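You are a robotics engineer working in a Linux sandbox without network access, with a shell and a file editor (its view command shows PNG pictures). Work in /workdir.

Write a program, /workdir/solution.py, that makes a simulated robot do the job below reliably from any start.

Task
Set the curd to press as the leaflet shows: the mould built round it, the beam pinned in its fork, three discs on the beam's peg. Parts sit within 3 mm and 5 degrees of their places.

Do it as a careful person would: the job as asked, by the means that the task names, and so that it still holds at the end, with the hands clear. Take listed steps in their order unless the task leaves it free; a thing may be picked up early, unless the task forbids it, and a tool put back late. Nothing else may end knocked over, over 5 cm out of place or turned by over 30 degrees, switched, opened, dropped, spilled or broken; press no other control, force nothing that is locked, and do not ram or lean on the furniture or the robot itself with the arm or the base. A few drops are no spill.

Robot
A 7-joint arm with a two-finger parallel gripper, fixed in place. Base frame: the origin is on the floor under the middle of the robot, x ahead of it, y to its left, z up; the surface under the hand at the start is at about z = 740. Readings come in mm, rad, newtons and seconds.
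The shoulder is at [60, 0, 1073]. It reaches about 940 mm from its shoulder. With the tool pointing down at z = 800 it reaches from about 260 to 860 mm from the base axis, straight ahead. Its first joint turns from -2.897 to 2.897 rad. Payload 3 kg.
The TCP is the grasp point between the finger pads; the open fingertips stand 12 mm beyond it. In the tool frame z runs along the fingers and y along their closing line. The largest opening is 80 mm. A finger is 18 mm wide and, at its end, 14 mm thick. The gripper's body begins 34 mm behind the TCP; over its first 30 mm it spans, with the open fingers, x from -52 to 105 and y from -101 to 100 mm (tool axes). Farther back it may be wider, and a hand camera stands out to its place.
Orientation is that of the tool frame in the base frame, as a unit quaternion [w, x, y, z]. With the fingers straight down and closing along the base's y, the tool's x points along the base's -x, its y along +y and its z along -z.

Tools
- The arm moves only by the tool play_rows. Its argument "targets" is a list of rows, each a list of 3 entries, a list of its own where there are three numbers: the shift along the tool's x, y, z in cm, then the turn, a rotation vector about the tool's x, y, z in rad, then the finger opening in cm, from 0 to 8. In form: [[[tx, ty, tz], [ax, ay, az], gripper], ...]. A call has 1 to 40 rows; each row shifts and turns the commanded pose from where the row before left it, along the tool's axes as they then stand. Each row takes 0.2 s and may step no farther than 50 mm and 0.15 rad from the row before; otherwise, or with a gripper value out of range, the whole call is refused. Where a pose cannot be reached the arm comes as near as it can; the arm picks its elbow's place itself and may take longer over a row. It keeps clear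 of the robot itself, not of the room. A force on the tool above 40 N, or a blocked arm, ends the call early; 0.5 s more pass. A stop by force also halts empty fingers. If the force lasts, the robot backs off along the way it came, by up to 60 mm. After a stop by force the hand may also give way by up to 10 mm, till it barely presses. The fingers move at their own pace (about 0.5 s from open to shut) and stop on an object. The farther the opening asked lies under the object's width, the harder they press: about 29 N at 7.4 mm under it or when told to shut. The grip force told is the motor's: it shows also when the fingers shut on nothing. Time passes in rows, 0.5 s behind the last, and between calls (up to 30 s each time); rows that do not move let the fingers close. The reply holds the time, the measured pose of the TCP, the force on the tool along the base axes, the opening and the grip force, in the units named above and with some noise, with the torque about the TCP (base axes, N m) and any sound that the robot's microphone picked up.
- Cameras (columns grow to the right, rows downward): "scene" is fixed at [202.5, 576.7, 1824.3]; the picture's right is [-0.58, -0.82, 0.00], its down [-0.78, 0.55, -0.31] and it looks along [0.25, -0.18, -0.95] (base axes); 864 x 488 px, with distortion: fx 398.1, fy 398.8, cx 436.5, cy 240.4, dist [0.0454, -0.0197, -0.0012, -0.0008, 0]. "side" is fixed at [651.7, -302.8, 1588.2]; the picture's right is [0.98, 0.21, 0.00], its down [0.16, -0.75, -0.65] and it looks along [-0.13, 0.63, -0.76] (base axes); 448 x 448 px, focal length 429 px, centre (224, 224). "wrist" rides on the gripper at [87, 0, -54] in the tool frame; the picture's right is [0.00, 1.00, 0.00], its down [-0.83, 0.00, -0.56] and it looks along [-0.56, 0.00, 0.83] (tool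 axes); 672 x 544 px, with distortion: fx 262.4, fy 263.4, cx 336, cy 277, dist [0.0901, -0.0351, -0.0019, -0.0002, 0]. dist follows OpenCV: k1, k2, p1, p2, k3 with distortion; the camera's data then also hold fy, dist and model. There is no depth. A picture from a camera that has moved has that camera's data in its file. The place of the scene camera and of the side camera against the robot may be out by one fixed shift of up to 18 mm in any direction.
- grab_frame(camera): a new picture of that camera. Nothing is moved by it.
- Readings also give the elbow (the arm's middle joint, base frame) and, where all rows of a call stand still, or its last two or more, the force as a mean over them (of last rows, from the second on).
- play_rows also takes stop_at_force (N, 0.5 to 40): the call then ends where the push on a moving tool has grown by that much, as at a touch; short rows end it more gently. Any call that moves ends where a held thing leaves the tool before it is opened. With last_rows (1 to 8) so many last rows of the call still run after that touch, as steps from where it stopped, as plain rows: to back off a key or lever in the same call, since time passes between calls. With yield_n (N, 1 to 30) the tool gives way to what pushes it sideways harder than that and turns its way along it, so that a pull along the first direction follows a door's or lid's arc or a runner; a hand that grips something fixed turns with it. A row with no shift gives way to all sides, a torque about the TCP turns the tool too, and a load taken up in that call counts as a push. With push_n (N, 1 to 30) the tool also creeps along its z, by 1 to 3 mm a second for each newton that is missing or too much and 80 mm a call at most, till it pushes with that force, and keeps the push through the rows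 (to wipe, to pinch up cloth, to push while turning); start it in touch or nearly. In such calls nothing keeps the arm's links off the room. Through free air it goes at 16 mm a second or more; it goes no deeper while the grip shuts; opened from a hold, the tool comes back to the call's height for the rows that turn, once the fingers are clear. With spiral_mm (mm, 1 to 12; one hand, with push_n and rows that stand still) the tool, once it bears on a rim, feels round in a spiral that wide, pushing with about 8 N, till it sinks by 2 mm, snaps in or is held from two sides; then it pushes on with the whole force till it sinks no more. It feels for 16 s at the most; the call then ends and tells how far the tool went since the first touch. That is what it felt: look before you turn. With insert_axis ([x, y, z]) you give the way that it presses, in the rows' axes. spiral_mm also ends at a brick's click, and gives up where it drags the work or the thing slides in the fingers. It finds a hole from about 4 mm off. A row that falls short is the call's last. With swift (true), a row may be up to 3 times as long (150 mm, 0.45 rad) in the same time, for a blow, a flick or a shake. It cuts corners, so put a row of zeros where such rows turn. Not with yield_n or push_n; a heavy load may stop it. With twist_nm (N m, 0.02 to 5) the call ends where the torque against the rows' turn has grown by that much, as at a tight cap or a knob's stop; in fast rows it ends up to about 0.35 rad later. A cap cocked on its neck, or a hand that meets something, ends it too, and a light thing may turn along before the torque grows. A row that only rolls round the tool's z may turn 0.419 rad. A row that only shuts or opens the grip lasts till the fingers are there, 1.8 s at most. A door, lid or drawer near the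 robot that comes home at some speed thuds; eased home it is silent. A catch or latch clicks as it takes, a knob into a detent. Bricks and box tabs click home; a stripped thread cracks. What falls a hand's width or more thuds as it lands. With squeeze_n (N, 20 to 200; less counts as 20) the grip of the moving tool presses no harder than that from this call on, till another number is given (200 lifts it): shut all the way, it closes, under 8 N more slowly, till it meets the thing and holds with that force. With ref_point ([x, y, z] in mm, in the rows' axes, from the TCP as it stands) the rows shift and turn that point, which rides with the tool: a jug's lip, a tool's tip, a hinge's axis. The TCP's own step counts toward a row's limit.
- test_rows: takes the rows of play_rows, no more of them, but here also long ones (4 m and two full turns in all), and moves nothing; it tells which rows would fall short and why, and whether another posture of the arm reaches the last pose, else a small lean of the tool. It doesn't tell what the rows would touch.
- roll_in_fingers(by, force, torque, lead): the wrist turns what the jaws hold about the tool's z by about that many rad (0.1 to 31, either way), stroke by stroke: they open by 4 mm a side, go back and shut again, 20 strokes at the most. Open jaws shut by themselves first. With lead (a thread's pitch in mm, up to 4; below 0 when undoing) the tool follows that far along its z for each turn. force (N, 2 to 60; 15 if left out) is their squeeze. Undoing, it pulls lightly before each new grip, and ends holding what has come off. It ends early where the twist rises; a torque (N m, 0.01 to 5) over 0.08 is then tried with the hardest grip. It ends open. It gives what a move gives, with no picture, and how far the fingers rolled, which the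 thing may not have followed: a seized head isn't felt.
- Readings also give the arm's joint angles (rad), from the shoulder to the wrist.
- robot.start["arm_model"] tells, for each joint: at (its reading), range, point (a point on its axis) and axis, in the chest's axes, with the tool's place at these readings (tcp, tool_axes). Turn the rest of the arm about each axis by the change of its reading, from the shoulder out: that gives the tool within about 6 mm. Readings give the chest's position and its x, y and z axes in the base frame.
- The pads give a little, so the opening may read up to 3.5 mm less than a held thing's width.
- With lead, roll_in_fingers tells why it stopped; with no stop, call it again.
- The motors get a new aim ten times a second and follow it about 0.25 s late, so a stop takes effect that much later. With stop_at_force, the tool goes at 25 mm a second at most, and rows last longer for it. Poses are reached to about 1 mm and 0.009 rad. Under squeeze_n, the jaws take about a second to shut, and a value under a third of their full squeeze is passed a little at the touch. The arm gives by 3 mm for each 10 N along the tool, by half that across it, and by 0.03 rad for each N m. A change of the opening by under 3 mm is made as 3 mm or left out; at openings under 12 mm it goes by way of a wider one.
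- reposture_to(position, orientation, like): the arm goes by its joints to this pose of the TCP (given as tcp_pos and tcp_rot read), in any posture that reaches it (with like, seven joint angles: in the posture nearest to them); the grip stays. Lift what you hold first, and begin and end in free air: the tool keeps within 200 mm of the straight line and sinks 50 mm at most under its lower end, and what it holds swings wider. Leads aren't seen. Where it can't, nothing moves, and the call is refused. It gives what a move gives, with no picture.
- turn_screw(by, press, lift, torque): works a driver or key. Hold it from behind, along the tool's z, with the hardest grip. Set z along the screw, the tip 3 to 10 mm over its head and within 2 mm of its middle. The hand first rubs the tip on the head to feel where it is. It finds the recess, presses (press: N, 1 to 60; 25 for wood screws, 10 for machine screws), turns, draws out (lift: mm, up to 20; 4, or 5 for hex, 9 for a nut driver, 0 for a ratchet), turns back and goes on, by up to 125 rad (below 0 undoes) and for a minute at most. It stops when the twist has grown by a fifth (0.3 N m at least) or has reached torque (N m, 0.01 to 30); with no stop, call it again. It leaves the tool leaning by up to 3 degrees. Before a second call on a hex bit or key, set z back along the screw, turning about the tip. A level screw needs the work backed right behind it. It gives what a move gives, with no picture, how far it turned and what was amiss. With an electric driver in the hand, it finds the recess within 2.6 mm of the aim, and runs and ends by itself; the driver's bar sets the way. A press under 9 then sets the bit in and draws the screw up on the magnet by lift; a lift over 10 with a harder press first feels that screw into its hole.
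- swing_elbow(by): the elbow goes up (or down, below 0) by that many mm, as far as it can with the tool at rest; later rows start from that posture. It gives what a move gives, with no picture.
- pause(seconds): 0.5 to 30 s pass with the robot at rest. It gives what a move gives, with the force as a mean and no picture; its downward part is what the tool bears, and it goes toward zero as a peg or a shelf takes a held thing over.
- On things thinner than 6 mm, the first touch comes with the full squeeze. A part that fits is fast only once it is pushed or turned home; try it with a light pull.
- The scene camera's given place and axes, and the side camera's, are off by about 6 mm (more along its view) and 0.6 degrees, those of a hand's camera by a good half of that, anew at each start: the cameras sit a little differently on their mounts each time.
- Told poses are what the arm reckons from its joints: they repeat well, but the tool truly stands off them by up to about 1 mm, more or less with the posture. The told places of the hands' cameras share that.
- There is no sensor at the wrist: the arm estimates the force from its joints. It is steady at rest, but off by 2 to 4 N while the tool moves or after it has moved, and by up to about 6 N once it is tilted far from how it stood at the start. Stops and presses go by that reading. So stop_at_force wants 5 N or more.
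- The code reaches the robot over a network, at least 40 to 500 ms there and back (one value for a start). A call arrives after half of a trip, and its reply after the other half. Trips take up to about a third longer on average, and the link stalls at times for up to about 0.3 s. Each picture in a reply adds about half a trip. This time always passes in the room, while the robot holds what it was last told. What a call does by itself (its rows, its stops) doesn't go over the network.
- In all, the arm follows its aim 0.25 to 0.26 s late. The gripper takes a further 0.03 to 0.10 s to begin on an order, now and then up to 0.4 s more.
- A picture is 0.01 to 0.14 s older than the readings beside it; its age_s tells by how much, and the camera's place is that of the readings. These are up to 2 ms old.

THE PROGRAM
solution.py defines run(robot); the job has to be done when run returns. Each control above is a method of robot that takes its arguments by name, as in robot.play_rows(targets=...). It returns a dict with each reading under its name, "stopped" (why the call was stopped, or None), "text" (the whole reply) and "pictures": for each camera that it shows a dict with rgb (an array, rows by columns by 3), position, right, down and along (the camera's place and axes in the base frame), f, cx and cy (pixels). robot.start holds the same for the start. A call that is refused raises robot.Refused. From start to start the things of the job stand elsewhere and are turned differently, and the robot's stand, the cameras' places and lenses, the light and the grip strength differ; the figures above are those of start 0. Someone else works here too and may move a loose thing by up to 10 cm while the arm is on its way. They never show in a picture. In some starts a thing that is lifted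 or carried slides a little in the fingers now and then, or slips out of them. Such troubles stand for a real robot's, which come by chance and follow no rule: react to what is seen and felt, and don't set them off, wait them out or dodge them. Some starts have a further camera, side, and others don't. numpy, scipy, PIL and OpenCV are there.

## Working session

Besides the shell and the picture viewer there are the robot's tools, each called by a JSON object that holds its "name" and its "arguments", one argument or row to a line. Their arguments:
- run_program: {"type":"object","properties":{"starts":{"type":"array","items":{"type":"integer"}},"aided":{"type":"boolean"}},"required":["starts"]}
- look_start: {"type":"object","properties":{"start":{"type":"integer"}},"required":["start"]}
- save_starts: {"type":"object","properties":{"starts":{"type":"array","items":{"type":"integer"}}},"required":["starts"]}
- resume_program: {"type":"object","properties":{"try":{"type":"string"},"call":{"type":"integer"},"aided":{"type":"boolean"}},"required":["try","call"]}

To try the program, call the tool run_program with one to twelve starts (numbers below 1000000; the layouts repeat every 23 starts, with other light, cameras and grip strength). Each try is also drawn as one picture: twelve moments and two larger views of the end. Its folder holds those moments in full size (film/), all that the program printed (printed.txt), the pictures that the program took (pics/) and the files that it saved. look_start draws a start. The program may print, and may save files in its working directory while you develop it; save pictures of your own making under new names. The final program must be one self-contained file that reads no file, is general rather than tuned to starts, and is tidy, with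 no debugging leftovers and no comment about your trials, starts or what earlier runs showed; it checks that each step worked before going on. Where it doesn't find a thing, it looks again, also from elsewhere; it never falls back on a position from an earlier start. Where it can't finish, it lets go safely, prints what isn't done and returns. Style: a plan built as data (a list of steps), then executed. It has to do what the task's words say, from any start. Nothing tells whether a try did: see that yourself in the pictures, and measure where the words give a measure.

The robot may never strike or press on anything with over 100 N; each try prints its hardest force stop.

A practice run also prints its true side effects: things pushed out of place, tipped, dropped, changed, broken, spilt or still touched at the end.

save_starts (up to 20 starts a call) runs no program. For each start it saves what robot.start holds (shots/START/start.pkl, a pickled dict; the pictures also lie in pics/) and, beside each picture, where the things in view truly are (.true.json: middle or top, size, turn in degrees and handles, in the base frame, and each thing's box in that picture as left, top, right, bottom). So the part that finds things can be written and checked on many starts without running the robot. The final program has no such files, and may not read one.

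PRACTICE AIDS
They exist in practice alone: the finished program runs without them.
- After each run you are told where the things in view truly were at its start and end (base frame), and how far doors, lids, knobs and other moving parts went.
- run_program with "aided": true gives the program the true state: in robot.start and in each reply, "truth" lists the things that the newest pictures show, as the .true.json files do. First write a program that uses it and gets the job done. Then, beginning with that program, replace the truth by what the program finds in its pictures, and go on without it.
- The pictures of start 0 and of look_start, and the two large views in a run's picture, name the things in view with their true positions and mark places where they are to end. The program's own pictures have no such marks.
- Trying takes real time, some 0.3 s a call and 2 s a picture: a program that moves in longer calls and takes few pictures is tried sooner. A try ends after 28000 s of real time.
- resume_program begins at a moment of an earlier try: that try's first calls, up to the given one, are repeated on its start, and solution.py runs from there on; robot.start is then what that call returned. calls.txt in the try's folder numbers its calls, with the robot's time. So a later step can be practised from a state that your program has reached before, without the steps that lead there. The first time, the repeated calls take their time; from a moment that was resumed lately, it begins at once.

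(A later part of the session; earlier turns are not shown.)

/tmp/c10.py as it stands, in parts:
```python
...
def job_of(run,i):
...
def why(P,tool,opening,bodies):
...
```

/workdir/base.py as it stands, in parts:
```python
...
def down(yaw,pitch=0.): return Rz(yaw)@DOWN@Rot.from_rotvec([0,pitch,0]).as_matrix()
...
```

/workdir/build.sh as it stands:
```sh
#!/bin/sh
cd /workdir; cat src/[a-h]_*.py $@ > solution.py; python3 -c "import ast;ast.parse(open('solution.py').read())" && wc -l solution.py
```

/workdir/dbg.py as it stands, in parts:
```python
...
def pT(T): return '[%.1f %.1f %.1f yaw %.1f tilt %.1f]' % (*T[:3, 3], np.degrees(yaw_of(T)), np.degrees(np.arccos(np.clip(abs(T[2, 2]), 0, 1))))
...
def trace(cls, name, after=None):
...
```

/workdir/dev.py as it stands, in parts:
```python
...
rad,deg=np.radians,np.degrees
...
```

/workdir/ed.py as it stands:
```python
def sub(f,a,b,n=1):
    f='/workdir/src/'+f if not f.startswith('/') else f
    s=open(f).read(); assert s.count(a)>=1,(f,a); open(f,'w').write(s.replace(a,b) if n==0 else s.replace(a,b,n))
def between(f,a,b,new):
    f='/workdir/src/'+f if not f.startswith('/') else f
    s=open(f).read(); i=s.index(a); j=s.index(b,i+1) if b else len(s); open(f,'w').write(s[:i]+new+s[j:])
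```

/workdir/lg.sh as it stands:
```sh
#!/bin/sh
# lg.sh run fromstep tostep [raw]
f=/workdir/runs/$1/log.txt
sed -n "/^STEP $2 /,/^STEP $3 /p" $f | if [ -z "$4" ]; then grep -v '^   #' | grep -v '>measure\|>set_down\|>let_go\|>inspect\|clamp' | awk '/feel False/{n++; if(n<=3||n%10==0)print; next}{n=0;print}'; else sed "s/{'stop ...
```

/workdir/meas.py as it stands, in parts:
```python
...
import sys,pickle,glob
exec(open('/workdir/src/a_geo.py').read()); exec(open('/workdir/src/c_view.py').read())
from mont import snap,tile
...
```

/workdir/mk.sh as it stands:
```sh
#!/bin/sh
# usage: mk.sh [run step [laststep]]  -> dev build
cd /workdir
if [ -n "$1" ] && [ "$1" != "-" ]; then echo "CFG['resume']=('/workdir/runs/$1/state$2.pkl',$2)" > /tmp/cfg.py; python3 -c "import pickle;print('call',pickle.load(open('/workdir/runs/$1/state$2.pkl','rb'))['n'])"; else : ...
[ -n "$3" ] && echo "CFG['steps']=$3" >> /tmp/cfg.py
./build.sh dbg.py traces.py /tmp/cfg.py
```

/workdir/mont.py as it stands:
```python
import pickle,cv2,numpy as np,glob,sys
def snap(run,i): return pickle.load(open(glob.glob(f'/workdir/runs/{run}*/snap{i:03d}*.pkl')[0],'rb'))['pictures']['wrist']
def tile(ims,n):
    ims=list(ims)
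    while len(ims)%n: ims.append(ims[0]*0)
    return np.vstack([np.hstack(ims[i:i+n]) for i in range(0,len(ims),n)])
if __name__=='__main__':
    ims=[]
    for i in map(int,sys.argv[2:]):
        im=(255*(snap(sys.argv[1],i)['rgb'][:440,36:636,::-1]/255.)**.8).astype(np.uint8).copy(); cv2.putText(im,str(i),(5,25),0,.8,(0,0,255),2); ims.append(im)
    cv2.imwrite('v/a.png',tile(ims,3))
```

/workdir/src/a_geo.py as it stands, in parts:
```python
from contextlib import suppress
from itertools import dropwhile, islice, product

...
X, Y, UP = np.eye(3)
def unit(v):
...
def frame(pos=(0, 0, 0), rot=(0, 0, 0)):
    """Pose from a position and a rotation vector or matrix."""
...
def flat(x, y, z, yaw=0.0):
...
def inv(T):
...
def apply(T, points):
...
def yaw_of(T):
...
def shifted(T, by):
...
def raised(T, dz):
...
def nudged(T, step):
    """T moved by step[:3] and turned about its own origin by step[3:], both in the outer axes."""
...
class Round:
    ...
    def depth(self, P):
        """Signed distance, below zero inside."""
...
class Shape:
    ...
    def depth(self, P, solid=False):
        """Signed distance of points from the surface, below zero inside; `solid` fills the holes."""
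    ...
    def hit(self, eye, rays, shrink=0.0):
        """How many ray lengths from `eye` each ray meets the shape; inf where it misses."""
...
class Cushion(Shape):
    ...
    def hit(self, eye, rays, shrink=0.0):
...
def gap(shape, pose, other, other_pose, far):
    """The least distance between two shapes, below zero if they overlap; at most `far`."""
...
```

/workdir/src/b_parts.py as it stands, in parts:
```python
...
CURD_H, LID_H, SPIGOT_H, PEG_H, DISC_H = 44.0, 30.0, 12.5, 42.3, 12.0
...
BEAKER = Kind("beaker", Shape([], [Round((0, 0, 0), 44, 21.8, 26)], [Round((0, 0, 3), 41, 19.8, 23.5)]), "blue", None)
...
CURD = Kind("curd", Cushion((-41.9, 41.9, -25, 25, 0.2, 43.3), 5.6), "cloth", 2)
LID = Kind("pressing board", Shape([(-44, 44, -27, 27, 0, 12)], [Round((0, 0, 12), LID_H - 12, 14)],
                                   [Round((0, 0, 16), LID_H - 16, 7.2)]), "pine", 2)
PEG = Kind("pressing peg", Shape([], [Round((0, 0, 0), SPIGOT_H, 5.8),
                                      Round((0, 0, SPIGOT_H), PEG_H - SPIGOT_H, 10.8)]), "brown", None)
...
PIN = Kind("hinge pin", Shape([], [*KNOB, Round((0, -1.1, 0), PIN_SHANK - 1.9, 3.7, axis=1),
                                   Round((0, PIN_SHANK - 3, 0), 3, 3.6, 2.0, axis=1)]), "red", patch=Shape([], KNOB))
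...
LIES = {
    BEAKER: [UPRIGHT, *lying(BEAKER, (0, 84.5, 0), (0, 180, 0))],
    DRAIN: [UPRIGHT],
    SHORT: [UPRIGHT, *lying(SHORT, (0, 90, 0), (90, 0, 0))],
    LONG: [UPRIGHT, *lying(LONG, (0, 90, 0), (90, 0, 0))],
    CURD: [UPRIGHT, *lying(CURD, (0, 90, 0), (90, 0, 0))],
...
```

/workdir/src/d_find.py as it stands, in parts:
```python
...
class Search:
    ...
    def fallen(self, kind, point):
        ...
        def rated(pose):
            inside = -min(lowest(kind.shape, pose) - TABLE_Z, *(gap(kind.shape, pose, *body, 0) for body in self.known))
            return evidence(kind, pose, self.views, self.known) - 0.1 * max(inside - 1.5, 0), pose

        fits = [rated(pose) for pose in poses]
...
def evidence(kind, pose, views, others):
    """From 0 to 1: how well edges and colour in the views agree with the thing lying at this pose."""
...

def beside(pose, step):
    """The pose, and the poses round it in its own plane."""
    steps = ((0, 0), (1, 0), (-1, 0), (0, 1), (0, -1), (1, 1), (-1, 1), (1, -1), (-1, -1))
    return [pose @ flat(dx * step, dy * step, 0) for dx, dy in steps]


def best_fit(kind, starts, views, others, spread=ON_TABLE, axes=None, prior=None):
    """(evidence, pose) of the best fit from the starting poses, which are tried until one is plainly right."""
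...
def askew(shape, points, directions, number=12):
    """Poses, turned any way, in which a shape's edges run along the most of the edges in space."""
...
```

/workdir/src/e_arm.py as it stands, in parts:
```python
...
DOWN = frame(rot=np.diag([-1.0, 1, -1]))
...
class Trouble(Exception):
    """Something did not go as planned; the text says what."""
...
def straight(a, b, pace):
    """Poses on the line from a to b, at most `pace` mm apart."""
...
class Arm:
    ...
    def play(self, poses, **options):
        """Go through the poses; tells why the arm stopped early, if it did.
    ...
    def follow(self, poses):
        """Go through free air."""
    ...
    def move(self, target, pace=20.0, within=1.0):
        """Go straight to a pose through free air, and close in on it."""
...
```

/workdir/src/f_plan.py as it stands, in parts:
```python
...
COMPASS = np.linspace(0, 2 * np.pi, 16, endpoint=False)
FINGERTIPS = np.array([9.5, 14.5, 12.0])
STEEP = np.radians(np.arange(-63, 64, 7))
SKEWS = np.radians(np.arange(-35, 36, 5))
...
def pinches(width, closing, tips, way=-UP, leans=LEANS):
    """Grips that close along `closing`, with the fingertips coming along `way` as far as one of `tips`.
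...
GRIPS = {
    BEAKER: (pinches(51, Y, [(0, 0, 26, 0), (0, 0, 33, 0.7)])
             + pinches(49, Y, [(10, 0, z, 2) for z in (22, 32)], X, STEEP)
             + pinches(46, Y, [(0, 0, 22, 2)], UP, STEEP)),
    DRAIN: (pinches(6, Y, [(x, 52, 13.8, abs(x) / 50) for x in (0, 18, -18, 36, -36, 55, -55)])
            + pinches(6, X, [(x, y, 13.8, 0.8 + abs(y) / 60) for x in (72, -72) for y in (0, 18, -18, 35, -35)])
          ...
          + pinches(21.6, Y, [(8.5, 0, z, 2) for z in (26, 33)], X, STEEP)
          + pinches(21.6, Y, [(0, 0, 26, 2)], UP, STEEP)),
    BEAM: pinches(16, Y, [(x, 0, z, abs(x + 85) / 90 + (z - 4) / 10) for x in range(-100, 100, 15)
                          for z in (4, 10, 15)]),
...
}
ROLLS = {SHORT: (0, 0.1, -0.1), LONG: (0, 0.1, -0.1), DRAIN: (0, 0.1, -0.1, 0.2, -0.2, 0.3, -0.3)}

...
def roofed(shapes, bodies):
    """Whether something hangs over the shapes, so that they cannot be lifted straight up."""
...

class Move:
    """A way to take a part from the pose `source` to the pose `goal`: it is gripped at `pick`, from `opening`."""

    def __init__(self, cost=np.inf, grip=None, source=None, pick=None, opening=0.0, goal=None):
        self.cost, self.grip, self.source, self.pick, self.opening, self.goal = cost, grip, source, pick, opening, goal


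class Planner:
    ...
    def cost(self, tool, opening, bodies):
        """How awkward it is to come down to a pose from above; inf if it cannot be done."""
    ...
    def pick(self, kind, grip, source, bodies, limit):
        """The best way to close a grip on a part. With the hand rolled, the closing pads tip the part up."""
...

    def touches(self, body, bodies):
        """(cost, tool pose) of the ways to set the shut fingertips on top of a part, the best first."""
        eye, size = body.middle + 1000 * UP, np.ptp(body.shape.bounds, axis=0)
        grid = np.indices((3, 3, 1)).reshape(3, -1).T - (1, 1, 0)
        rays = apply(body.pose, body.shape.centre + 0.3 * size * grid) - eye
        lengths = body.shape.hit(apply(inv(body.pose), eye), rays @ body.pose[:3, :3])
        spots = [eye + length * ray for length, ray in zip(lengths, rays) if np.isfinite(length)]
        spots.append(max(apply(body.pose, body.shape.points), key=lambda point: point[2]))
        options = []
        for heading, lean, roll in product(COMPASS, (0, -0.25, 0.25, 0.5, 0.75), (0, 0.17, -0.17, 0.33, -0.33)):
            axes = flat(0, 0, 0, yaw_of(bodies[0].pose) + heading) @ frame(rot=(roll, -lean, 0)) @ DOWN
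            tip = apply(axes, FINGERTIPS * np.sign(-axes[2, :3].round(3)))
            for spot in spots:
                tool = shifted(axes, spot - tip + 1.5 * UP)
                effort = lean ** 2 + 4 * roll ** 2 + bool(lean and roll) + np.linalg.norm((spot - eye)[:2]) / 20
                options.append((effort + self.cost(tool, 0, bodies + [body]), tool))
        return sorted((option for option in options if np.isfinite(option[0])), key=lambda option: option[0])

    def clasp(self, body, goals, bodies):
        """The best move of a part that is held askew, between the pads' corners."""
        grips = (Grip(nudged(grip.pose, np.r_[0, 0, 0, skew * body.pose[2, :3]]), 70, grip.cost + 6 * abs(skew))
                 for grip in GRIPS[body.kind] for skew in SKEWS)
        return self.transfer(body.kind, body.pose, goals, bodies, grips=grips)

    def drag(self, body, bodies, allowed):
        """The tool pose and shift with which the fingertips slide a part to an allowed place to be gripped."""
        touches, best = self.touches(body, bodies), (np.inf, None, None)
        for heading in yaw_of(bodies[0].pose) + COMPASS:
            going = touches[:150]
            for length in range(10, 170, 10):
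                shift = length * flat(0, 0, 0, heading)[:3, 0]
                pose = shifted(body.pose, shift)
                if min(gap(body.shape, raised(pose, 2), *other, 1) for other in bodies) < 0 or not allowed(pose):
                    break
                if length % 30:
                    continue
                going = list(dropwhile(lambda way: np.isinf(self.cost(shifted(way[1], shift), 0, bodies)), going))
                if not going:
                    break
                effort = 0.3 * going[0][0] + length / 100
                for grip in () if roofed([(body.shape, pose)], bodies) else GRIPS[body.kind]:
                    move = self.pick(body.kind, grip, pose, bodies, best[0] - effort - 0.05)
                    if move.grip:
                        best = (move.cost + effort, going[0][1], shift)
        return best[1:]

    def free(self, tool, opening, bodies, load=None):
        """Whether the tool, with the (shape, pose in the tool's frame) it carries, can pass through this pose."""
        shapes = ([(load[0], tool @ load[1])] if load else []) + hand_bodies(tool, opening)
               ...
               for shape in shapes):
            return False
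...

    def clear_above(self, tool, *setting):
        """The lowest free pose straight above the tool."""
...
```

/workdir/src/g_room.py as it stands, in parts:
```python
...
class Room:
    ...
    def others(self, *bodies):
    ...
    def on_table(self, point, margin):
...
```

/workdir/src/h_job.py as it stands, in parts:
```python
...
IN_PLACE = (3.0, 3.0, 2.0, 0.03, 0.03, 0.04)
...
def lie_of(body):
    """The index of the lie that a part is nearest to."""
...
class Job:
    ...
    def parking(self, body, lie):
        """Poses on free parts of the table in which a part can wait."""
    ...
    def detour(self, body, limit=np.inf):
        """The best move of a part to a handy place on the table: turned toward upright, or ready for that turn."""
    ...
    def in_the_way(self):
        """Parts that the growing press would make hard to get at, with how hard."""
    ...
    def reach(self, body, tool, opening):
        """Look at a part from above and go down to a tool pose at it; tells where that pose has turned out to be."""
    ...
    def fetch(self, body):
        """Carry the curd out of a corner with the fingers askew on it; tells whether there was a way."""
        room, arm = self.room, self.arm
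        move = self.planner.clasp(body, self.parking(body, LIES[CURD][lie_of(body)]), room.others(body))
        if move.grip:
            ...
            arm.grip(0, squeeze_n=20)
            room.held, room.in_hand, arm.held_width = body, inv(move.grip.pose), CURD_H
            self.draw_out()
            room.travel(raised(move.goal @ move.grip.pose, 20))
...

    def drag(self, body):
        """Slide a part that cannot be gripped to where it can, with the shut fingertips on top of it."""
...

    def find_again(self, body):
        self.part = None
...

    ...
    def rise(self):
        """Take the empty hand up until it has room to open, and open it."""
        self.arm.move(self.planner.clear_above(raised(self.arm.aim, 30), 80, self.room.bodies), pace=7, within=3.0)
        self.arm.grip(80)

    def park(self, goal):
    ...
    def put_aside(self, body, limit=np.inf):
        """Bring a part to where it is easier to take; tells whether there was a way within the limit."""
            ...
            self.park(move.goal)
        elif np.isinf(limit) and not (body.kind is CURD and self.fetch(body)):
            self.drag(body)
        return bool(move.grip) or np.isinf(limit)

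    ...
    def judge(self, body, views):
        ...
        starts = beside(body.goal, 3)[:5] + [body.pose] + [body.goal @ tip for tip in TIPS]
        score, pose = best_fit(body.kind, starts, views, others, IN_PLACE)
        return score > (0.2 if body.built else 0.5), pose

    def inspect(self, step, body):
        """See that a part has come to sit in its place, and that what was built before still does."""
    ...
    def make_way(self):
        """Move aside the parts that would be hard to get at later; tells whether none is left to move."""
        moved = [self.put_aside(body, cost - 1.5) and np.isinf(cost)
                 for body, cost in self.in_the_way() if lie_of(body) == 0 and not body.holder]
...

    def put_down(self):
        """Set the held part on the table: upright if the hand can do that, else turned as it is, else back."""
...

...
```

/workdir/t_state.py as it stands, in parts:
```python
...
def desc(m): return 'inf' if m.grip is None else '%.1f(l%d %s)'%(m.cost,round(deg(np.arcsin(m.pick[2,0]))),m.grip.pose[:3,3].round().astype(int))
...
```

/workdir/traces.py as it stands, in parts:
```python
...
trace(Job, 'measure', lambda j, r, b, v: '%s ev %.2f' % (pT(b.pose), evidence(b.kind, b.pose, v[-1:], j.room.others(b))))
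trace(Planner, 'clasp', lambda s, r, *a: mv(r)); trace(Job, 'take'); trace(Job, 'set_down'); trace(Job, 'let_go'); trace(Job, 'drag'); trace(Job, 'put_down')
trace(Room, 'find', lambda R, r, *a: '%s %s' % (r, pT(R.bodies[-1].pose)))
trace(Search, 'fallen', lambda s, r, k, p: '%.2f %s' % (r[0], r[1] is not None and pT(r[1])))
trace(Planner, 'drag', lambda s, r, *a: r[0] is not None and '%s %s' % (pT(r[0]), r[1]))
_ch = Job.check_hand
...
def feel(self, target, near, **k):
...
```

```bash
cd /workdir; cp -r src /tmp/src026; cat > /tmp/e.py <<'E'
from ed import *
sub('d_find.py','''            return evidence(kind, pose, self.views, self.known) - 0.1 * max(inside - 1.5, 0), pose
''','''            doubt = 0.1 * max(inside - 1.5, 0) + overlap(kind, pose, self.known)
            return evidence(kind, pose, self.views, self.known) - doubt, pose
''')
sub('d_find.py','''def beside(pose, step):''','''def overlap(kind, pose, others):
    """The share of a thing's volume that would lie inside the others."""
    P = apply(pose, kind.core)
    return np.mean(np.min([shape.depth(apply(inv(T), P)) for shape, T in others], 0) < 0)


def beside(pose, step):''')
sub('h_job.py','''        score, pose = best_fit(body.kind, starts, views, others, IN_PLACE)
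''','''        score, pose = best_fit(body.kind, starts, views, others, IN_PLACE)
        if body.built and overlap(body.kind, pose, others) > 0.2:
            score, pose = evidence(body.kind, body.pose, views, others), body.pose
''')
sub('h_job.py','''        self.arm.move(self.planner.clear_above(raised(self.arm.aim, 30), 80, self.room.bodies), pace=7, within=3.0)
        self.arm.grip(80)
''','''        arm, setting = self.arm, (80, self.room.bodies)
        top = self.planner.clear_above(raised(arm.aim, 30), *setting)
        if self.planner.free(top, *setting) or not self.planner.free(arm.aim, *setting):
            arm.follow(straight(arm.aim, top, 7))
        arm.grip(80)
''')
sub('f_plan.py','''          + pinches(21.6, Y, [(0, 0, 26, 2)], UP, STEEP)),''','''          + pinches(21.6, Y, [(0, 0, 26, 2)], UP, STEEP)
          + pinches(PEG_H, UP, [(8.5, 0, PEG_H / 2, 4)], X, STEEP[6:-6])),''')
sub('f_plan.py','''skew * body.pose[2, :3]]), 70, grip.cost + 6 * abs(skew))
                 for grip in GRIPS[body.kind] for skew in SKEWS)''','''skew * body.pose[2, :3]]), grip.width + 20,
                      grip.cost + 6 * abs(skew)) for grip in GRIPS[body.kind] for skew in SKEWS)''')
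E
PYTHONPATH=. python3 /tmp/e.py; cat > /tmp/c12.py <<'E'
import sys; sys.path.insert(0,'/tmp')
from c10 import *
def tr(J,c):
    R=J.room; P=J.planner; t0=time.time()
    print(' at',(inv(R.bodies[0].pose)@frame(c.middle))[:3,3].round(),'lie',lie_of(c),'detour',desc(J.detour(c)),'%.0fs'%(time.time()-t0),end=' ')
    m=P.clasp(c,J.parking(c,LIES[c.kind][lie_of(c)]),R.others(c)); print('clasp',desc(m),'%.0fs'%(time.time()-t0),flush=True)
if __name__=='__main__':
  for run,i in (('026_start56',0),('026_start56',4),('024_start10',0),('024_start10',4)):
    J=job_of(run,i); tr(J,[b for b in J.room.bodies if b.kind is CURD][0])
  J=job_of('026_start60',8); c=[b for b in J.room.bodies if b.kind is PEG][0]
  for x,y,a in ((543.7,604.8,-19.8),(511.3,629.9,-21.8)):
    c.pose=flat(x,y,740,rad(a))@LIES[PEG][1]; tr(J,c)
E
./py /tmp/c12.py; sed -n '/^STEP 4/,/^STEP 5/p' runs/024_start10/log.txt | grep -v '^   #' | cut -c1-150 | grep "<detour\|<clasp\|<drag\|direct\|<find"
```

```text
 at [-56. 156.  25.] lie 2 detour 5.2(l35 r0 [-10  17  22]) 1s clasp 5.2(l35 r0 [-10  17  22]) 2s
 at [-56. 156.  25.] lie 2 detour inf 1s clasp inf 3s
 at [-53. 153.  25.] lie 2 detour 6.1(l35 r0 [10 17 22]) 1s clasp 6.1(l35 r0 [10 17 22]) 3s
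 at [-53. 153.  25.] lie 2 detour inf 1s clasp inf 2s
 at [-100.  141.   11.] lie 1 detour inf 10s clasp inf 16s
 at [-140.  135.   11.] lie 1 detour inf 9s clasp inf 16s
 direct none
 <detour curd none None
 <clasp none
 <drag [516.6 683.8 807.8 yaw -66.6 tilt 17.3] [ 22.91 -55.45   0.  ]
 <find True [560.2 675.6 740.1 yaw 19.8 tilt 0.0]
 direct none
 <detour curd none None
 <clasp cost 6.8 grip [ 0.    0.   30.15] lean 16 open 80.0
 <find True [765.6 440.4 740.1 yaw 1.4 tilt 0.0]
 direct cost 1.6 grip [ 0.    0.   37.89] lean -25 open 60.0
```

```bash
cd /workdir; cat > /tmp/c13.py <<'E'
import sys; sys.path.insert(0,'/tmp')
from c10 import *
J=job_of('026_start60',8); c=[b for b in J.room.bodies if b.kind is PEG][0]; R=J.room; P=J.planner
for x,y,a in ((543.7,604.8,-19.8),(511.3,629.9,-21.8)):
    c.pose=flat(x,y,740,rad(a))@LIES[PEG][1]
    t0=time.time(); tool,shift=P.drag(c,R.others(c),lambda T:R.on_table(T[:3,3],40)); print(tool[:3].round(2),shift,time.time()-t0)
    for s in np.linspace(0,1,7): print(s.round(2),why(P,shifted(tool,s*shift),0,R.others(c)))
print(inv(R.bodies[0].pose)[:3]@np.r_[P.linkage.shoulder,1])
E
./py /tmp/c13.py;  W=200 ./lg.sh 026_start60 8 9 raw | grep -B2 "S14" 
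```

```text
[[  0.71   0.67  -0.23 556.66]
 [  0.71  -0.67   0.23 604.59]
 [  0.    -0.32  -0.95 779.15]] [ 63.56301155 -63.71611698   0.        ] 11.604287147521973
0.0 palm 30 beaker; f1 30 beaker; f2 30 beaker; may True; strain 0.70 link 24; above 0.57
0.17 palm 30 beaker; f1 30 beaker; f2 30 beaker; may True; strain 0.70 link 32; above 0.57
0.33 palm 30 beaker; f1 30 beaker; f2 30 beaker; may True; strain 0.70 link 38; above 0.58
0.5 palm 30 beaker; f1 30 beaker; f2 30 beaker; may True; strain 0.71 link 45; above 0.59
0.67 palm 30 beaker; f1 30 beaker; f2 30 beaker; may True; strain 0.72 link 54; above 0.60
0.83 palm 30 beaker; f1 30 beaker; f2 30 beaker; may True; strain 0.74 link 56; above 0.62
1.0 palm 30 beaker; f1 30 beaker; f2 30 beaker; may True; strain 0.76 link 58; above 0.65
[[  0.26  -0.84  -0.47 521.8 ]
 [ -0.84  -0.44   0.32 619.94]
 [ -0.47   0.31  -0.83 781.99]] [-42.37534103  42.47741132   0.        ] 10.348026990890503
0.0 palm 11 press; f1 30 beaker; f2 30 beaker; may True; strain 0.90 link 44; above 0.74
0.17 palm 10 press; f1 30 beaker; f2 30 beaker; may True; strain 0.90 link 38; above 0.74
0.33 palm 10 press; f1 30 beaker; f2 30 beaker; may True; strain 0.90 link 32; above 0.74
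0.5 palm 10 press; f1 30 beaker; f2 30 beaker; may True; strain 0.91 link 27; above 0.75
0.67 palm 10 press; f1 30 beaker; f2 30 beaker; may True; strain 0.92 link 23; above 0.75
0.83 palm 10 press; f1 30 beaker; f2 30 beaker; may True; strain 0.93 link 20; above 0.76
1.0 palm 10 press; f1 30 beaker; f2 30 beaker; may True; strain 0.94 link 13; above 0.77
[ -32.20518366 -637.29044916  333.68053266]
   #311 t670 play 11 S5 -> [576.4 598.1 777.8] F[0.8 0.8 2.1] w0.0 g34 stop 11: F 
   #312 t671 play 2  -> [576.8 598.7 777.9] F[ 0.2 -0.3  8. ] w0.0 g33 
   #313 t675 play 23 S14 -> [542.6 635.5 778.8] F[1.  1.  3.2] w0.0 g33 stop 16: F 
--
   #337 t748 play 11 S5 -> [521.  622.  780.1] F[ 1.2 -1.   3.9] w0.0 g31 stop 11: F 
   #338 t750 play 2  -> [521.5 622.9 779.9] F[-0.1  0.1  7.7] w0.0 g31 
   #339 t753 play 16 S14 -> [477.6 663.2 773.1] F[0.2 1.3 0.7] w0.0 g30 
--
   #364 t833 play 11 S5 -> [522.1 616.1 778.5] F[ 0.4 -0.4  0.6] w0.0 g22 stop 11: F 
   #365 t834 play 2  -> [522.2 616.3 778.4] F[-2.3 -2.9  8.1] w0.0 g22 
   #366 t836 play 16 S14 -> [518.4 623.9 779.5] F[0.  0.8 2. ] w0.0 g22 stop 5: F 
--
   #392 t921 play 11 S5 -> [521.3 626.8 778.7] F[0.  3.  2.6] w0.0 g29 stop 10: F 
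   #393 t922 play 2  -> [521.7 628.  778.4] F[-0.4  3.1  7.8] w0.0 g29 
   #394 t924 play 8 S14 -> [509.7 654.  772. ] F[-1.2  0.9  1.5] w0.0 g29 
```

```bash
cd /workdir; cat > /tmp/e.py <<'E'
from ed import *
between('f_plan.py','    def touches(self, body, bodies):','    def clasp(','''    def usable(self, ways, bodies):
        """The best of the (effort, tool pose, on top) that the shut fingers can be brought to."""
        rated = ((effort + 0.3 * self.cost(tool, 0, bodies), tool, on_top) for effort, tool, on_top in ways)
        return sorted((way for way in rated if np.isfinite(way[0])), key=lambda way: way[0])[:80]

''')
between('f_plan.py','    def drag(self, body, bodies, allowed):','    def free(','''    def slide(self, body, bodies, allowed):
        """(tool pose, on top, shift) with which the fingertips slide a part to an allowed place to be gripped."""
        on_top, best = self.usable(touches(body, yaw_of(bodies[0].pose)), bodies + [body]), (np.inf, None, None, None)
        for heading in yaw_of(bodies[0].pose) + COMPASS:
            going = None
            for length in range(10, 170, 10):
                shift = length * flat(0, 0, 0, heading)[:3, 0]
                pose = shifted(body.pose, shift)
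                if min(gap(body.shape, raised(pose, 2), *other, 1) for other in bodies) < 0 or not allowed(pose):
                    break
                if length % 30:
                    continue
                going = self.usable(pushes(body, heading), bodies + [body]) + on_top if going is None else going
                going = [way for way in going if np.isfinite(self.cost(shifted(way[1], shift), 0, bodies))]
                if not going:
                    break
                effort, *way = min(going, key=lambda way: way[0])
                for grip in () if roofed([(body.shape, pose)], bodies) else GRIPS[body.kind]:
                    move = self.pick(body.kind, grip, pose, bodies, best[0] - effort - length / 100 - 0.05)
                    if move.grip:
                        best = (move.cost + effort + length / 100, *way, shift)
        return best[1:]

''')
sub('f_plan.py','''class Move:
''','''def stances(heading):
    """(effort, turn from the heading, tool axes, corners of the shut fingertips) of ways to hold the hand down."""
    for turn, lean, roll in product(COMPASS, (0, -0.25, 0.25, 0.5, 0.75), (0, 0.17, -0.17, 0.33, -0.33)):
        axes = flat(0, 0, 0, heading + turn) @ frame(rot=(roll, -lean, 0)) @ DOWN
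        yield 0.5 * lean ** 2 + 2 * roll ** 2 + 0.5 * bool(lean and roll), turn, axes, apply(axes, FINGERTIPS)


def touches(body, heading):
    """(effort, tool pose, True) of the ways to set the shut fingertips on top of a part."""
    eye, size = body.middle + 1000 * UP, np.ptp(body.shape.bounds, axis=0)
    rays = apply(body.pose, body.shape.centre + 0.3 * size * list(product((-1, 0, 1), (-1, 0, 1), [0]))) - eye
    lengths = body.shape.hit(apply(inv(body.pose), eye), rays @ body.pose[:3, :3])
    spots = [eye + length * ray for length, ray in zip(lengths, rays) if np.isfinite(length)]
    spots.append(max(apply(body.pose, body.shape.points), key=lambda point: point[2]))
    for (effort, _, axes, tips), spot in product(stances(heading), spots):
        effort += 0.5 + 3 * (body.kind in ROLLING) + np.linalg.norm((spot - eye)[:2]) / 50
        yield effort, shifted(axes, spot - tips[tips[:, 2] < tips[:, 2].min() + 0.1].mean(0) + 1.5 * UP), True


def pushes(body, heading):
    """(effort, tool pose, False) of the ways to set the shut fingertips down behind a part, to push it."""
    way, P = flat(0, 0, 0, heading)[:3, 0], apply(body.pose, body.shape.points) - body.middle
    behind = body.middle + way * (P @ way).min() + UP * (P[:, 2].min() + 3)
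    for (effort, turn, axes, tips), lead in product(stances(heading), (3, 14)):
        spread = tips - tips.mean(0)
        front = tips.mean(0) + way * ((spread @ way).max() + lead) + UP * spread[:, 2].min()
        yield effort + abs(np.sin(2 * turn)) + lead / 30, shifted(axes, behind - front), False


class Move:
''')
sub('f_plan.py','FINGERTIPS = np.array([9.5, 14.5, 12.0])','FINGERTIPS = np.array(list(product((-9.5, 9.5), (-14.5, 14.5), [12.0])))')
sub('f_plan.py','''ROLLS = {''','''ROLLING = (CURD, PEG, PIN, BEAKER)  # These roll over under a fingertip, but turn to the pads when gripped askew.
ROLLS = {''')
sub('a_geo.py','dropwhile, ','')
between('h_job.py','    def drag(self, body):','    def find_again(','''    def slide(self, body):
        """Slide a part that cannot be gripped to where it can, with the shut fingertips behind it or on top of it."""
        room, arm, self.part = self.room, self.arm, body
        tool, on_top, shift = self.planner.slide(body, room.others(body), lambda pose: room.on_table(pose[:3, 3], 40))
        if tool is None:
            raise Trouble(f"there is no way to grip the {body.kind.name}")
        start = self.reach(body, raised(tool, 4 * on_top), 0)
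        if on_top:
            arm.feel(raised(start, -10), 0, force=5.0)
            start = raised(arm.tool, -3.5)
            arm.play([start] * 2)
        arm.play(straight(start, shifted(start, shift), 4), stop_at_force=14 if on_top else 8)
        body.pose = shifted(body.pose, (arm.tool - start)[:3, 3] * (1, 1, 0))
        self.rise()
        self.find_again(body)

''')
sub('h_job.py','''not (body.kind is CURD and self.fetch(body)):
            self.drag(body)''','''not (body.kind in ROLLING and self.fetch(body)):
            self.slide(body)''')
sub('h_job.py','"""Carry the curd out of a corner','"""Carry a part out of a corner')
sub('h_job.py','self.parking(body, LIES[CURD][lie_of(body)])','self.parking(body, LIES[body.kind][lie_of(body)])')
sub('h_job.py','''            room.held, room.in_hand, arm.held_width = body, inv(move.grip.pose), CURD_H
''','''            room.held, room.in_hand, body.holder = body, inv(move.grip.pose), None
            arm.held_width = min(grip.width for grip in GRIPS[body.kind])
''')
between('h_job.py','        moved = [self.put_aside(body, cost - 1.5) and','    def put_down','''        hard = [(body, cost) for body, cost in self.in_the_way() if not body.holder]
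        stuck = [body for body, cost in hard if not self.put_aside(body, min(cost - 1.5, 50)) and np.isinf(cost)]
        for body in stuck:
            self.put_aside(body)
        return all(np.isfinite(cost) for _, cost in hard)

''')
sub('/workdir/traces.py',"trace(Job, 'drag')","trace(Job, 'slide')")
sub('/workdir/traces.py',"trace(Planner, 'drag', lambda s, r, *a: r[0] is not None and '%s %s' % (pT(r[0]), r[1]))","trace(Planner, 'slide', lambda s, r, *a: r[0] is not None and '%s top %s %s' % (pT(r[0]), r[1], r[2]))")
E
PYTHONPATH=. python3 /tmp/e.py; grep -n "drag" traces.py dbg.py src/*; cat > /tmp/c13.py <<'E'
import sys; sys.path.insert(0,'/tmp')
from c10 import *
def sl(J,c):
    R=J.room; P=J.planner; B=inv(R.bodies[0].pose)
    t0=time.time(); tool,top,shift=P.slide(c,R.others(c),lambda T:R.on_table(T[:3,3],40))
    if tool is None: print('none'); return
    print(apply(B,c.middle).round(),'tool',(B@tool)[:3,3].round(),'z',(B@tool)[:3,2].round(2),'y',(B@tool)[:3,1].round(2),top,(B[:3,:3]@shift).round(),'%.0fs'%(time.time()-t0))
    for s in (0,1): print('  ',why(P,shifted(tool,s*shift),0,R.others(c)))
J=job_of('026_start60',8); c=[b for b in J.room.bodies if b.kind is PEG][0]
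for x,y,a in ((543.7,604.8,-19.8),(511.3,629.9,-21.8)):
    c.pose=flat(x,y,740,rad(a))@LIES[PEG][1]; sl(J,c)
J=job_of('026_start56',-1); R=J.room; c=[b for b in R.bodies if b.kind is CURD][0]; sl(J,c)
R.bodies=[b for b in R.bodies if b.kind is not LID]; sl(J,c)
E
./py /tmp/c13.py
```

```text
[-100.  141.   11.] tool [-109.  141.   39.] z [-0.32 -0.   -0.95] y [ 0.95 -0.   -0.32] True [90.  0.  0.] 27s
   palm 30 beaker; f1 30 beaker; f2 30 beaker; may True; strain 0.70 link 24; above 0.57
   palm 30 beaker; f1 30 beaker; f2 30 beaker; may True; strain 0.76 link 58; above 0.65
[-140.  135.   11.] tool [-145.  127.   42.] z [-0.55 -0.11 -0.83] y [-0.29 -0.91  0.31] True [-60.  -0.  -0.] 27s
   palm 11 press; f1 30 beaker; f2 30 beaker; may True; strain 0.90 link 44; above 0.74
   palm 10 press; f1 30 beaker; f2 30 beaker; may True; strain 0.94 link 13; above 0.77
none
none
```

```bash
cd /workdir; cat > /tmp/c14.py <<'E'
import sys; sys.path.insert(0,'/tmp')
from c10 import *
import dev
def stances(heading):
    for turn, lean, roll in product(COMPASS, np.arange(-0.75,1.2,.125), (0, 0.12,-.12,.24,-.24, 0.33, -0.33)):
        axes = flat(0, 0, 0, heading + turn) @ frame(rot=(roll, -lean, 0)) @ DOWN
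        yield 0.5 * lean ** 2 + 2 * roll ** 2 + 0.5 * bool(lean and roll), turn, axes, apply(axes, FINGERTIPS)
dev.stances=stances
def ex(J,c,dirs):
    R=J.room; P=J.planner; B=inv(R.bodies[0].pose)
    for h in dirs:
        W=P.usable(pushes(c,yaw_of(R.bodies[0].pose)+rad(h)),R.bodies)
        print(h,len(W),*[('%.1f'%e,(B@t)[:3,3].round(),(B@t)[:3,2].round(2),(B@t)[:3,0].round(2),why(P,t,0,R.bodies)) for e,t,_ in W[:1]],flush=True)
J=job_of('026_start60',8); c=[b for b in J.room.bodies if b.kind is PEG][0]
c.pose=flat(543.7,604.8,740,rad(-19.8))@LIES[PEG][1]; ex(J,c,(0,22.5,-22.5,45,180,135))
J=job_of('026_start56',-1); R=J.room; c=[b for b in R.bodies if b.kind is CURD][0]; 
R.bodies=[b for b in R.bodies if b.kind is not LID]; ex(J,c,(0,22.5,-22.5,45,-45,-67.5,180,157.5,202.5))
E
./py /tmp/c14.py
```

```text
0 5 ('2.2', array([-130.,  141.,   21.]), array([-0.53, -0.03, -0.85]), array([-0.79,  0.39,  0.47]), 'palm 8 short board; f1 3 pressing peg; f2 3 pressing peg; may True; strain 0.92 link 33; above 0.70')
22.5 12 ('1.9', array([-141.,  124.,   19.]), array([-0.3 , -0.13, -0.95]), array([-0.38,  0.92, -0.  ]), 'palm 10 pressing peg; f1 4 pressing peg; f2 24 pressing peg; may True; strain 0.90 link 7; above 0.82')
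-22.5 4 ('1.8', array([-132.,  156.,   19.]), array([-0.49,  0.08, -0.87]), array([-0.8 ,  0.36,  0.48]), 'palm 12 long board; f1 12 pressing peg; f2 9 pressing peg; may True; strain 0.82 link 18; above 0.59')
45 2 ('2.6', array([-125.,  113.,   20.]), array([-0.32, -0.12, -0.94]), array([ 0.02, -0.99,  0.12]), 'palm 15 press; f1 10 pressing peg; f2 5 pressing peg; may True; strain 0.70 link 10; above 0.55')
180 19 ('0.8', array([-56., 141.,  18.]), array([-0.24, -0.  , -0.97]), array([ 0.,  1., -0.]), 'palm 27 press; f1 17 pressing peg; f2 3 pressing peg; may True; strain 0.74 link 22; above 0.57')
135 4 ('2.4', array([-70., 116.,  19.]), array([-0.24, -0.12, -0.96]), array([-0.01,  0.99, -0.12]), 'palm 9 press; f1 16 pressing peg; f2 9 pressing peg; may True; strain 0.73 link 21; above 0.59')
0 0
22.5 0
-22.5 0
45 0
-45 0
-67.5 0
180 4 ('1.7', array([-45., 135.,  21.]), array([-0.32,  0.24, -0.92]), array([0.04, 0.97, 0.24]), 'palm 8 press; f1 23 curd; f2 4 curd; may True; strain 0.90 link 21; above 0.65')
157.5 0
202.5 0
```

```bash
cd /workdir; cat > /tmp/e.py <<'E'
from ed import *
sub('f_plan.py','product(COMPASS, (0, -0.25, 0.25, 0.5, 0.75), (0, 0.17, -0.17, 0.33, -0.33))','product(COMPASS, np.arange(-3, 8) / 8, np.arange(-3, 4) / 9)')
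sub('f_plan.py','''        rated = ((effort + 0.3 * self.cost(tool, 0, bodies), tool, on_top) for effort, tool, on_top in ways)
        return sorted((way for way in rated if np.isfinite(way[0])), key=lambda way: way[0])[:80]
''','''        rated = ((effort + 0.3 * self.cost(tool, 0, bodies), tool, on_top)
                 for effort, tool, on_top in sorted(ways, key=lambda way: way[0]))
        return list(islice((way for way in rated if np.isfinite(way[0])), 60))
''')
E
PYTHONPATH=. python3 /tmp/e.py; ./py /tmp/c13.py
```

```text
[-100.  141.   11.] tool [-109.  141.   39.] z [-0.33 -0.   -0.95] y [ 0.95 -0.   -0.33] True [90.  0.  0.] 59s
   palm 30 beaker; f1 30 beaker; f2 30 beaker; may True; strain 0.70 link 25; above 0.57
   palm 30 beaker; f1 30 beaker; f2 30 beaker; may True; strain 0.77 link 58; above 0.65
[-140.  135.   11.] tool [-144.  135.   37.] z [-0.37 -0.   -0.93] y [-0. -1.  0.] True [-28.  11.  -0.] 61s
   palm 10 long board; f1 30 beaker; f2 30 beaker; may True; strain 0.63 link 9; above 0.49
   palm 24 press; f1 30 beaker; f2 30 beaker; may True; strain 0.86 link 9; above 0.72
none
none
```

```bash
cd /workdir; cat > /tmp/c15.py <<'E'
import sys; sys.path.insert(0,'/tmp')
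from c10 import *
J=job_of('026_start56',-1); R=J.room; P=J.planner; c=[b for b in R.bodies if b.kind is CURD][0]; B=inv(R.bodies[0].pose)
R.bodies=[b for b in R.bodies if b.kind is not LID]
W=P.usable(touches(c,yaw_of(R.bodies[0].pose)),R.bodies); print(len(W))
for e,t,_ in W[:8]:
    print('%.1f'%e,apply(inv(c.pose),t[:3,3]).round(),(B@t)[:3,2].round(2),(B@t)[:3,0].round(2),why(P,t,0,R.bodies))
    print('     +60:',why(P,shifted(t,60*R.bodies[0].pose[:3,0]),0,R.others(c)))
for dx in (15,30,45,60,90,120):
  for dy in (0,-15,-25):
    pose=shifted(c.pose,R.bodies[0].pose[:3,:3]@(dx,dy,0))
    print(dx,dy,'gap %.0f'%gap(c.shape,raised(pose,2),*R.bodies[0],30),'%.1f'%min(P.pick(CURD,g,pose,R.others(c),99).cost for g in GRIPS[CURD]),end=' | ')
  print()
E
./py /tmp/c15.py
```

```text
0
15 0 gap 19 99.0 | 15 -15 gap 4 99.0 | 15 -25 gap -6 99.0 | 
30 0 gap 19 99.0 | 30 -15 gap 4 99.0 | 30 -25 gap -6 99.0 | 
45 0 gap 19 99.0 | 45 -15 gap 4 99.0 | 45 -25 gap -6 99.0 | 
60 0 gap 19 5.6 | 60 -15 gap 4 4.8 | 60 -25 gap -6 5.8 | 
90 0 gap 19 3.1 | 90 -15 gap 4 2.8 | 90 -25 gap -6 2.5 | 
120 0 gap 19 3.4 | 120 -15 gap 4 2.6 | 120 -25 gap -6 2.0 | 
```

```bash
cd /workdir; cat > /tmp/c16.py <<'E'
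import sys; sys.path.insert(0,'/tmp')
from c10 import *
J=job_of('026_start56',-1); R=J.room; P=J.planner; c=[b for b in R.bodies if b.kind is CURD][0]; B=inv(R.bodies[0].pose)
R.bodies=[b for b in R.bodies if b.kind is not LID]
rng=np.random.default_rng(0); res=[]; t0=time.time()
for i in range(30000):
    x,z,lean,skew,roll,y=rng.uniform((-30,16,-.8,-.7,-.34,-10),(30,30,.8,.7,.34,10))
    g=pinches(50,Y,[(x,y,z,0)],leans=[lean])[i%2]
    t=c.pose@nudged(nudged(g.pose,np.r_[0,0,0,roll,0,0]),np.r_[0,0,0,0,0,skew])
    k=P.cost(t,80,R.bodies)
    if np.isfinite(k): res.append((k,x,y,z,deg(lean),deg(skew),roll,t))
res.sort(key=lambda r:r[0]); print(len(res),time.time()-t0)
for r in res[:14]: print(np.round(r[:7],2),why(P,r[7],80,R.bodies))
E
./py /tmp/c16.py
```

```text
0 11.594578266143799
```

```bash
cd /workdir; cat > /tmp/e.py <<'E'
from ed import *
sub('f_plan.py','''    rays = apply(body.pose, body.shape.centre + 0.3 * size * list(product((-1, 0, 1), (-1, 0, 1), [0]))) - eye
''','''    rays = apply(body.pose, body.shape.centre + size * list(product((-0.44, -0.22, 0, 0.22, 0.44), repeat=3))) - eye
''')
sub('f_plan.py','''    spots.append(max(apply(body.pose, body.shape.points), key=lambda point: point[2]))
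''','''    spots = np.unique(np.round(np.divide(spots, (3, 3, 0.5))), axis=0) * (3, 3, 0.5)
''')
E
cat > /tmp/e.py <<'E'
from ed import *
between('f_plan.py','    eye, size = body.middle + 1000 * UP','    for (effort, _, axes, tips), spot in','''    eye, sides = body.middle + 1000 * UP, body.pose[:3, :3] * np.ptp(body.shape.bounds, axis=0)
    level = np.delete(sides, np.abs(body.pose[2, :3]).argmax(), axis=1)
    rays = body.middle + list(product((-0.45, -0.25, 0, 0.25, 0.45), repeat=2)) @ level.T - eye
    lengths = body.shape.hit(apply(inv(body.pose), eye), rays @ body.pose[:3, :3])
    spots = [eye + length * ray for length, ray in zip(lengths, rays) if np.isfinite(length)]
''')
sub('f_plan.py','''                effort, *way = min(going, key=lambda way: way[0])
''','''                effort, *way = min(((effort + 3 * on_top * max(unit(shift) @ tool[:3, 2], 0), tool, on_top)
                                    for effort, tool, on_top in going), key=lambda way: way[0])
''')
sub('f_plan.py','''        on_top, best = self.usable(touches''','''        drags, best = self.usable(touches''')
sub('f_plan.py','''bodies + [body]) + on_top if going''','''bodies + [body]) + drags if going''')
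E
PYTHONPATH=. python3 /tmp/e.py; ./py /tmp/c15.py | head -17;  ./py /tmp/c13.py
```

```text
0
15 0 gap 19 99.0 | 15 -15 gap 4 99.0 | 15 -25 gap -6 99.0 | 
30 0 gap 19 99.0 | 30 -15 gap 4 99.0 | 30 -25 gap -6 99.0 | 
45 0 gap 19 99.0 | 45 -15 gap 4 99.0 | 45 -25 gap -6 99.0 | 
60 0 gap 19 5.6 | 60 -15 gap 4 4.8 | 60 -25 gap -6 5.8 | 
90 0 gap 19 3.1 | 90 -15 gap 4 2.8 | 90 -25 gap -6 2.5 | 
120 0 gap 19 3.4 | 120 -15 gap 4 2.6 | 120 -25 gap -6 2.0 | 
[-100.  141.   11.] tool [-109.  141.   39.] z [-0.33 -0.   -0.95] y [ 0.95 -0.   -0.33] True [90.  0.  0.] 61s
   palm 30 beaker; f1 30 beaker; f2 30 beaker; may True; strain 0.70 link 25; above 0.57
   palm 30 beaker; f1 30 beaker; f2 30 beaker; may True; strain 0.77 link 58; above 0.65
[-140.  135.   11.] tool [-144.  135.   37.] z [-0.37 -0.   -0.93] y [-0. -1.  0.] True [-28.  11.  -0.] 60s
   palm 10 long board; f1 30 beaker; f2 30 beaker; may True; strain 0.63 link 9; above 0.49
   palm 24 press; f1 30 beaker; f2 30 beaker; may True; strain 0.86 link 9; above 0.72
none
none
```

```bash
cd /workdir; cat > /tmp/e.py <<'E'
from ed import *
sub('f_plan.py','.mean(0) + 1.5 * UP), True','.mean(0) + 3.5 * UP), True')
sub('h_job.py','raised(tool, 4 * on_top)','raised(tool, 2 * on_top)')
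E
PYTHONPATH=. python3 /tmp/e.py; ./py /tmp/c15.py | head -17;  ./py /tmp/c13.py
```

```text
60
4.8 [-2. -2. 60.] [-0.71  0.29 -0.64] [ 0.59 -0.25 -0.77] palm 9 press; f1 2 curd; f2 2 curd; may True; strain 0.88 link 45; above 0.62
     +60: palm 5 press; f1 30 beaker; f2 30 beaker; may True; strain 0.79 link 45; above 0.53
5.0 [-1. 11. 60.] [-0.63  0.26 -0.73] [ 0.68 -0.28 -0.68] palm 6 press; f1 2 curd; f2 2 curd; may True; strain 0.87 link 40; above 0.65
     +60: palm 6 press; f1 30 beaker; f2 30 beaker; may True; strain 0.75 link 57; above 0.53
5.2 [-19. -11.  60.] [-0.44  0.18 -0.88] [ 0.81 -0.34 -0.48] palm 4 press; f1 2 curd; f2 2 curd; may True; strain 0.90 link 34; above 0.74
     +60: palm 5 press; f1 30 beaker; f2 30 beaker; may True; strain 0.78 link 78; above 0.62
5.2 [-2. 10. 60.] [-0.71  0.29 -0.64] [ 0.59 -0.25 -0.77] palm 4 press; f1 2 curd; f2 2 curd; may True; strain 0.83 link 43; above 0.55
     +60: palm 4 press; f1 30 beaker; f2 30 beaker; may True; strain 0.70 link 43; above 0.45
5.3 [ 7. -9. 63.] [-0.46  0.41 -0.79] [ 0.78 -0.25 -0.58] palm 12 press; f1 2 curd; f2 5 curd; may True; strain 0.78 link 7; above 0.53
     +60: palm -0 press; f1 30 beaker; f2 30 beaker; may True; strain 0.63 link 53; above 0.38
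5.3 [-20. -22.  60.] [-0.54  0.22 -0.81] [ 0.75 -0.31 -0.58] palm 4 press; f1 2 curd; f2 2 curd; may True; strain 0.84 link 54; above 0.65
     +60: palm 12 press; f1 30 beaker; f2 30 beaker; may True; strain 0.74 link 69; above 0.55
4.9 [  7. -11.  62.] [-0.59  0.35 -0.73] [ 0.69 -0.24 -0.68] palm 12 press; f1 2 curd; f2 3 curd; may True; strain 0.91 link 37; above 0.66
     +60: palm 2 press; f1 30 beaker; f2 30 beaker; may True; strain 0.78 link 59; above 0.55
5.4 [-34.   3.  60.] [-0.34  0.14 -0.93] [-0.86  0.36  0.36] palm 5 press; f1 2 curd; f2 2 curd; may True; strain 0.74 link 22; above 0.76
     +60: palm 21 press; f1 30 beaker; f2 18 press; may True; strain 0.58 link 59; above 0.53
[-100.  141.   11.] tool [-109.  141.   41.] z [-0.33 -0.   -0.95] y [ 0.95 -0.   -0.33] True [90.  0.  0.] 57s
   palm 30 beaker; f1 30 beaker; f2 30 beaker; may True; strain 0.70 link 26; above 0.58
   palm 30 beaker; f1 30 beaker; f2 30 beaker; may True; strain 0.76 link 59; above 0.65
[-140.  135.   11.] tool [-144.  135.   39.] z [-0.37 -0.   -0.93] y [-0. -1.  0.] True [-28.  11.  -0.] 60s
   palm 10 long board; f1 30 beaker; f2 30 beaker; may True; strain 0.63 link 10; above 0.49
   palm 24 press; f1 30 beaker; f2 30 beaker; may True; strain 0.86 link 10; above 0.72
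[-108.  138.   21.] tool [-118.  132.   60.] z [-0.63  0.26 -0.73] y [-0.38 -0.92  0.  ] True [60.  0.  0.] 14s
   palm 6 press; f1 30 beaker; f2 30 beaker; may True; strain 0.87 link 40; above 0.65
   palm 6 press; f1 30 beaker; f2 30 beaker; may True; strain 0.75 link 57; above 0.53
[-108.  138.   21.] tool [-106.  137.   60.] z [-0.71  0.29 -0.64] y [-0.38 -0.92  0.  ] True [90.  0.  0.] 15s
   palm 9 press; f1 30 beaker; f2 30 beaker; may True; strain 0.88 link 45; above 0.62
   palm 5 press; f1 30 beaker; f2 30 beaker; may True; strain 0.75 link 45; above 0.51
```

```bash
cd /workdir; ./mk.sh; python3 -m pyflakes solution.py 2>/dev/null | head
```

```text
2256 solution.py
```

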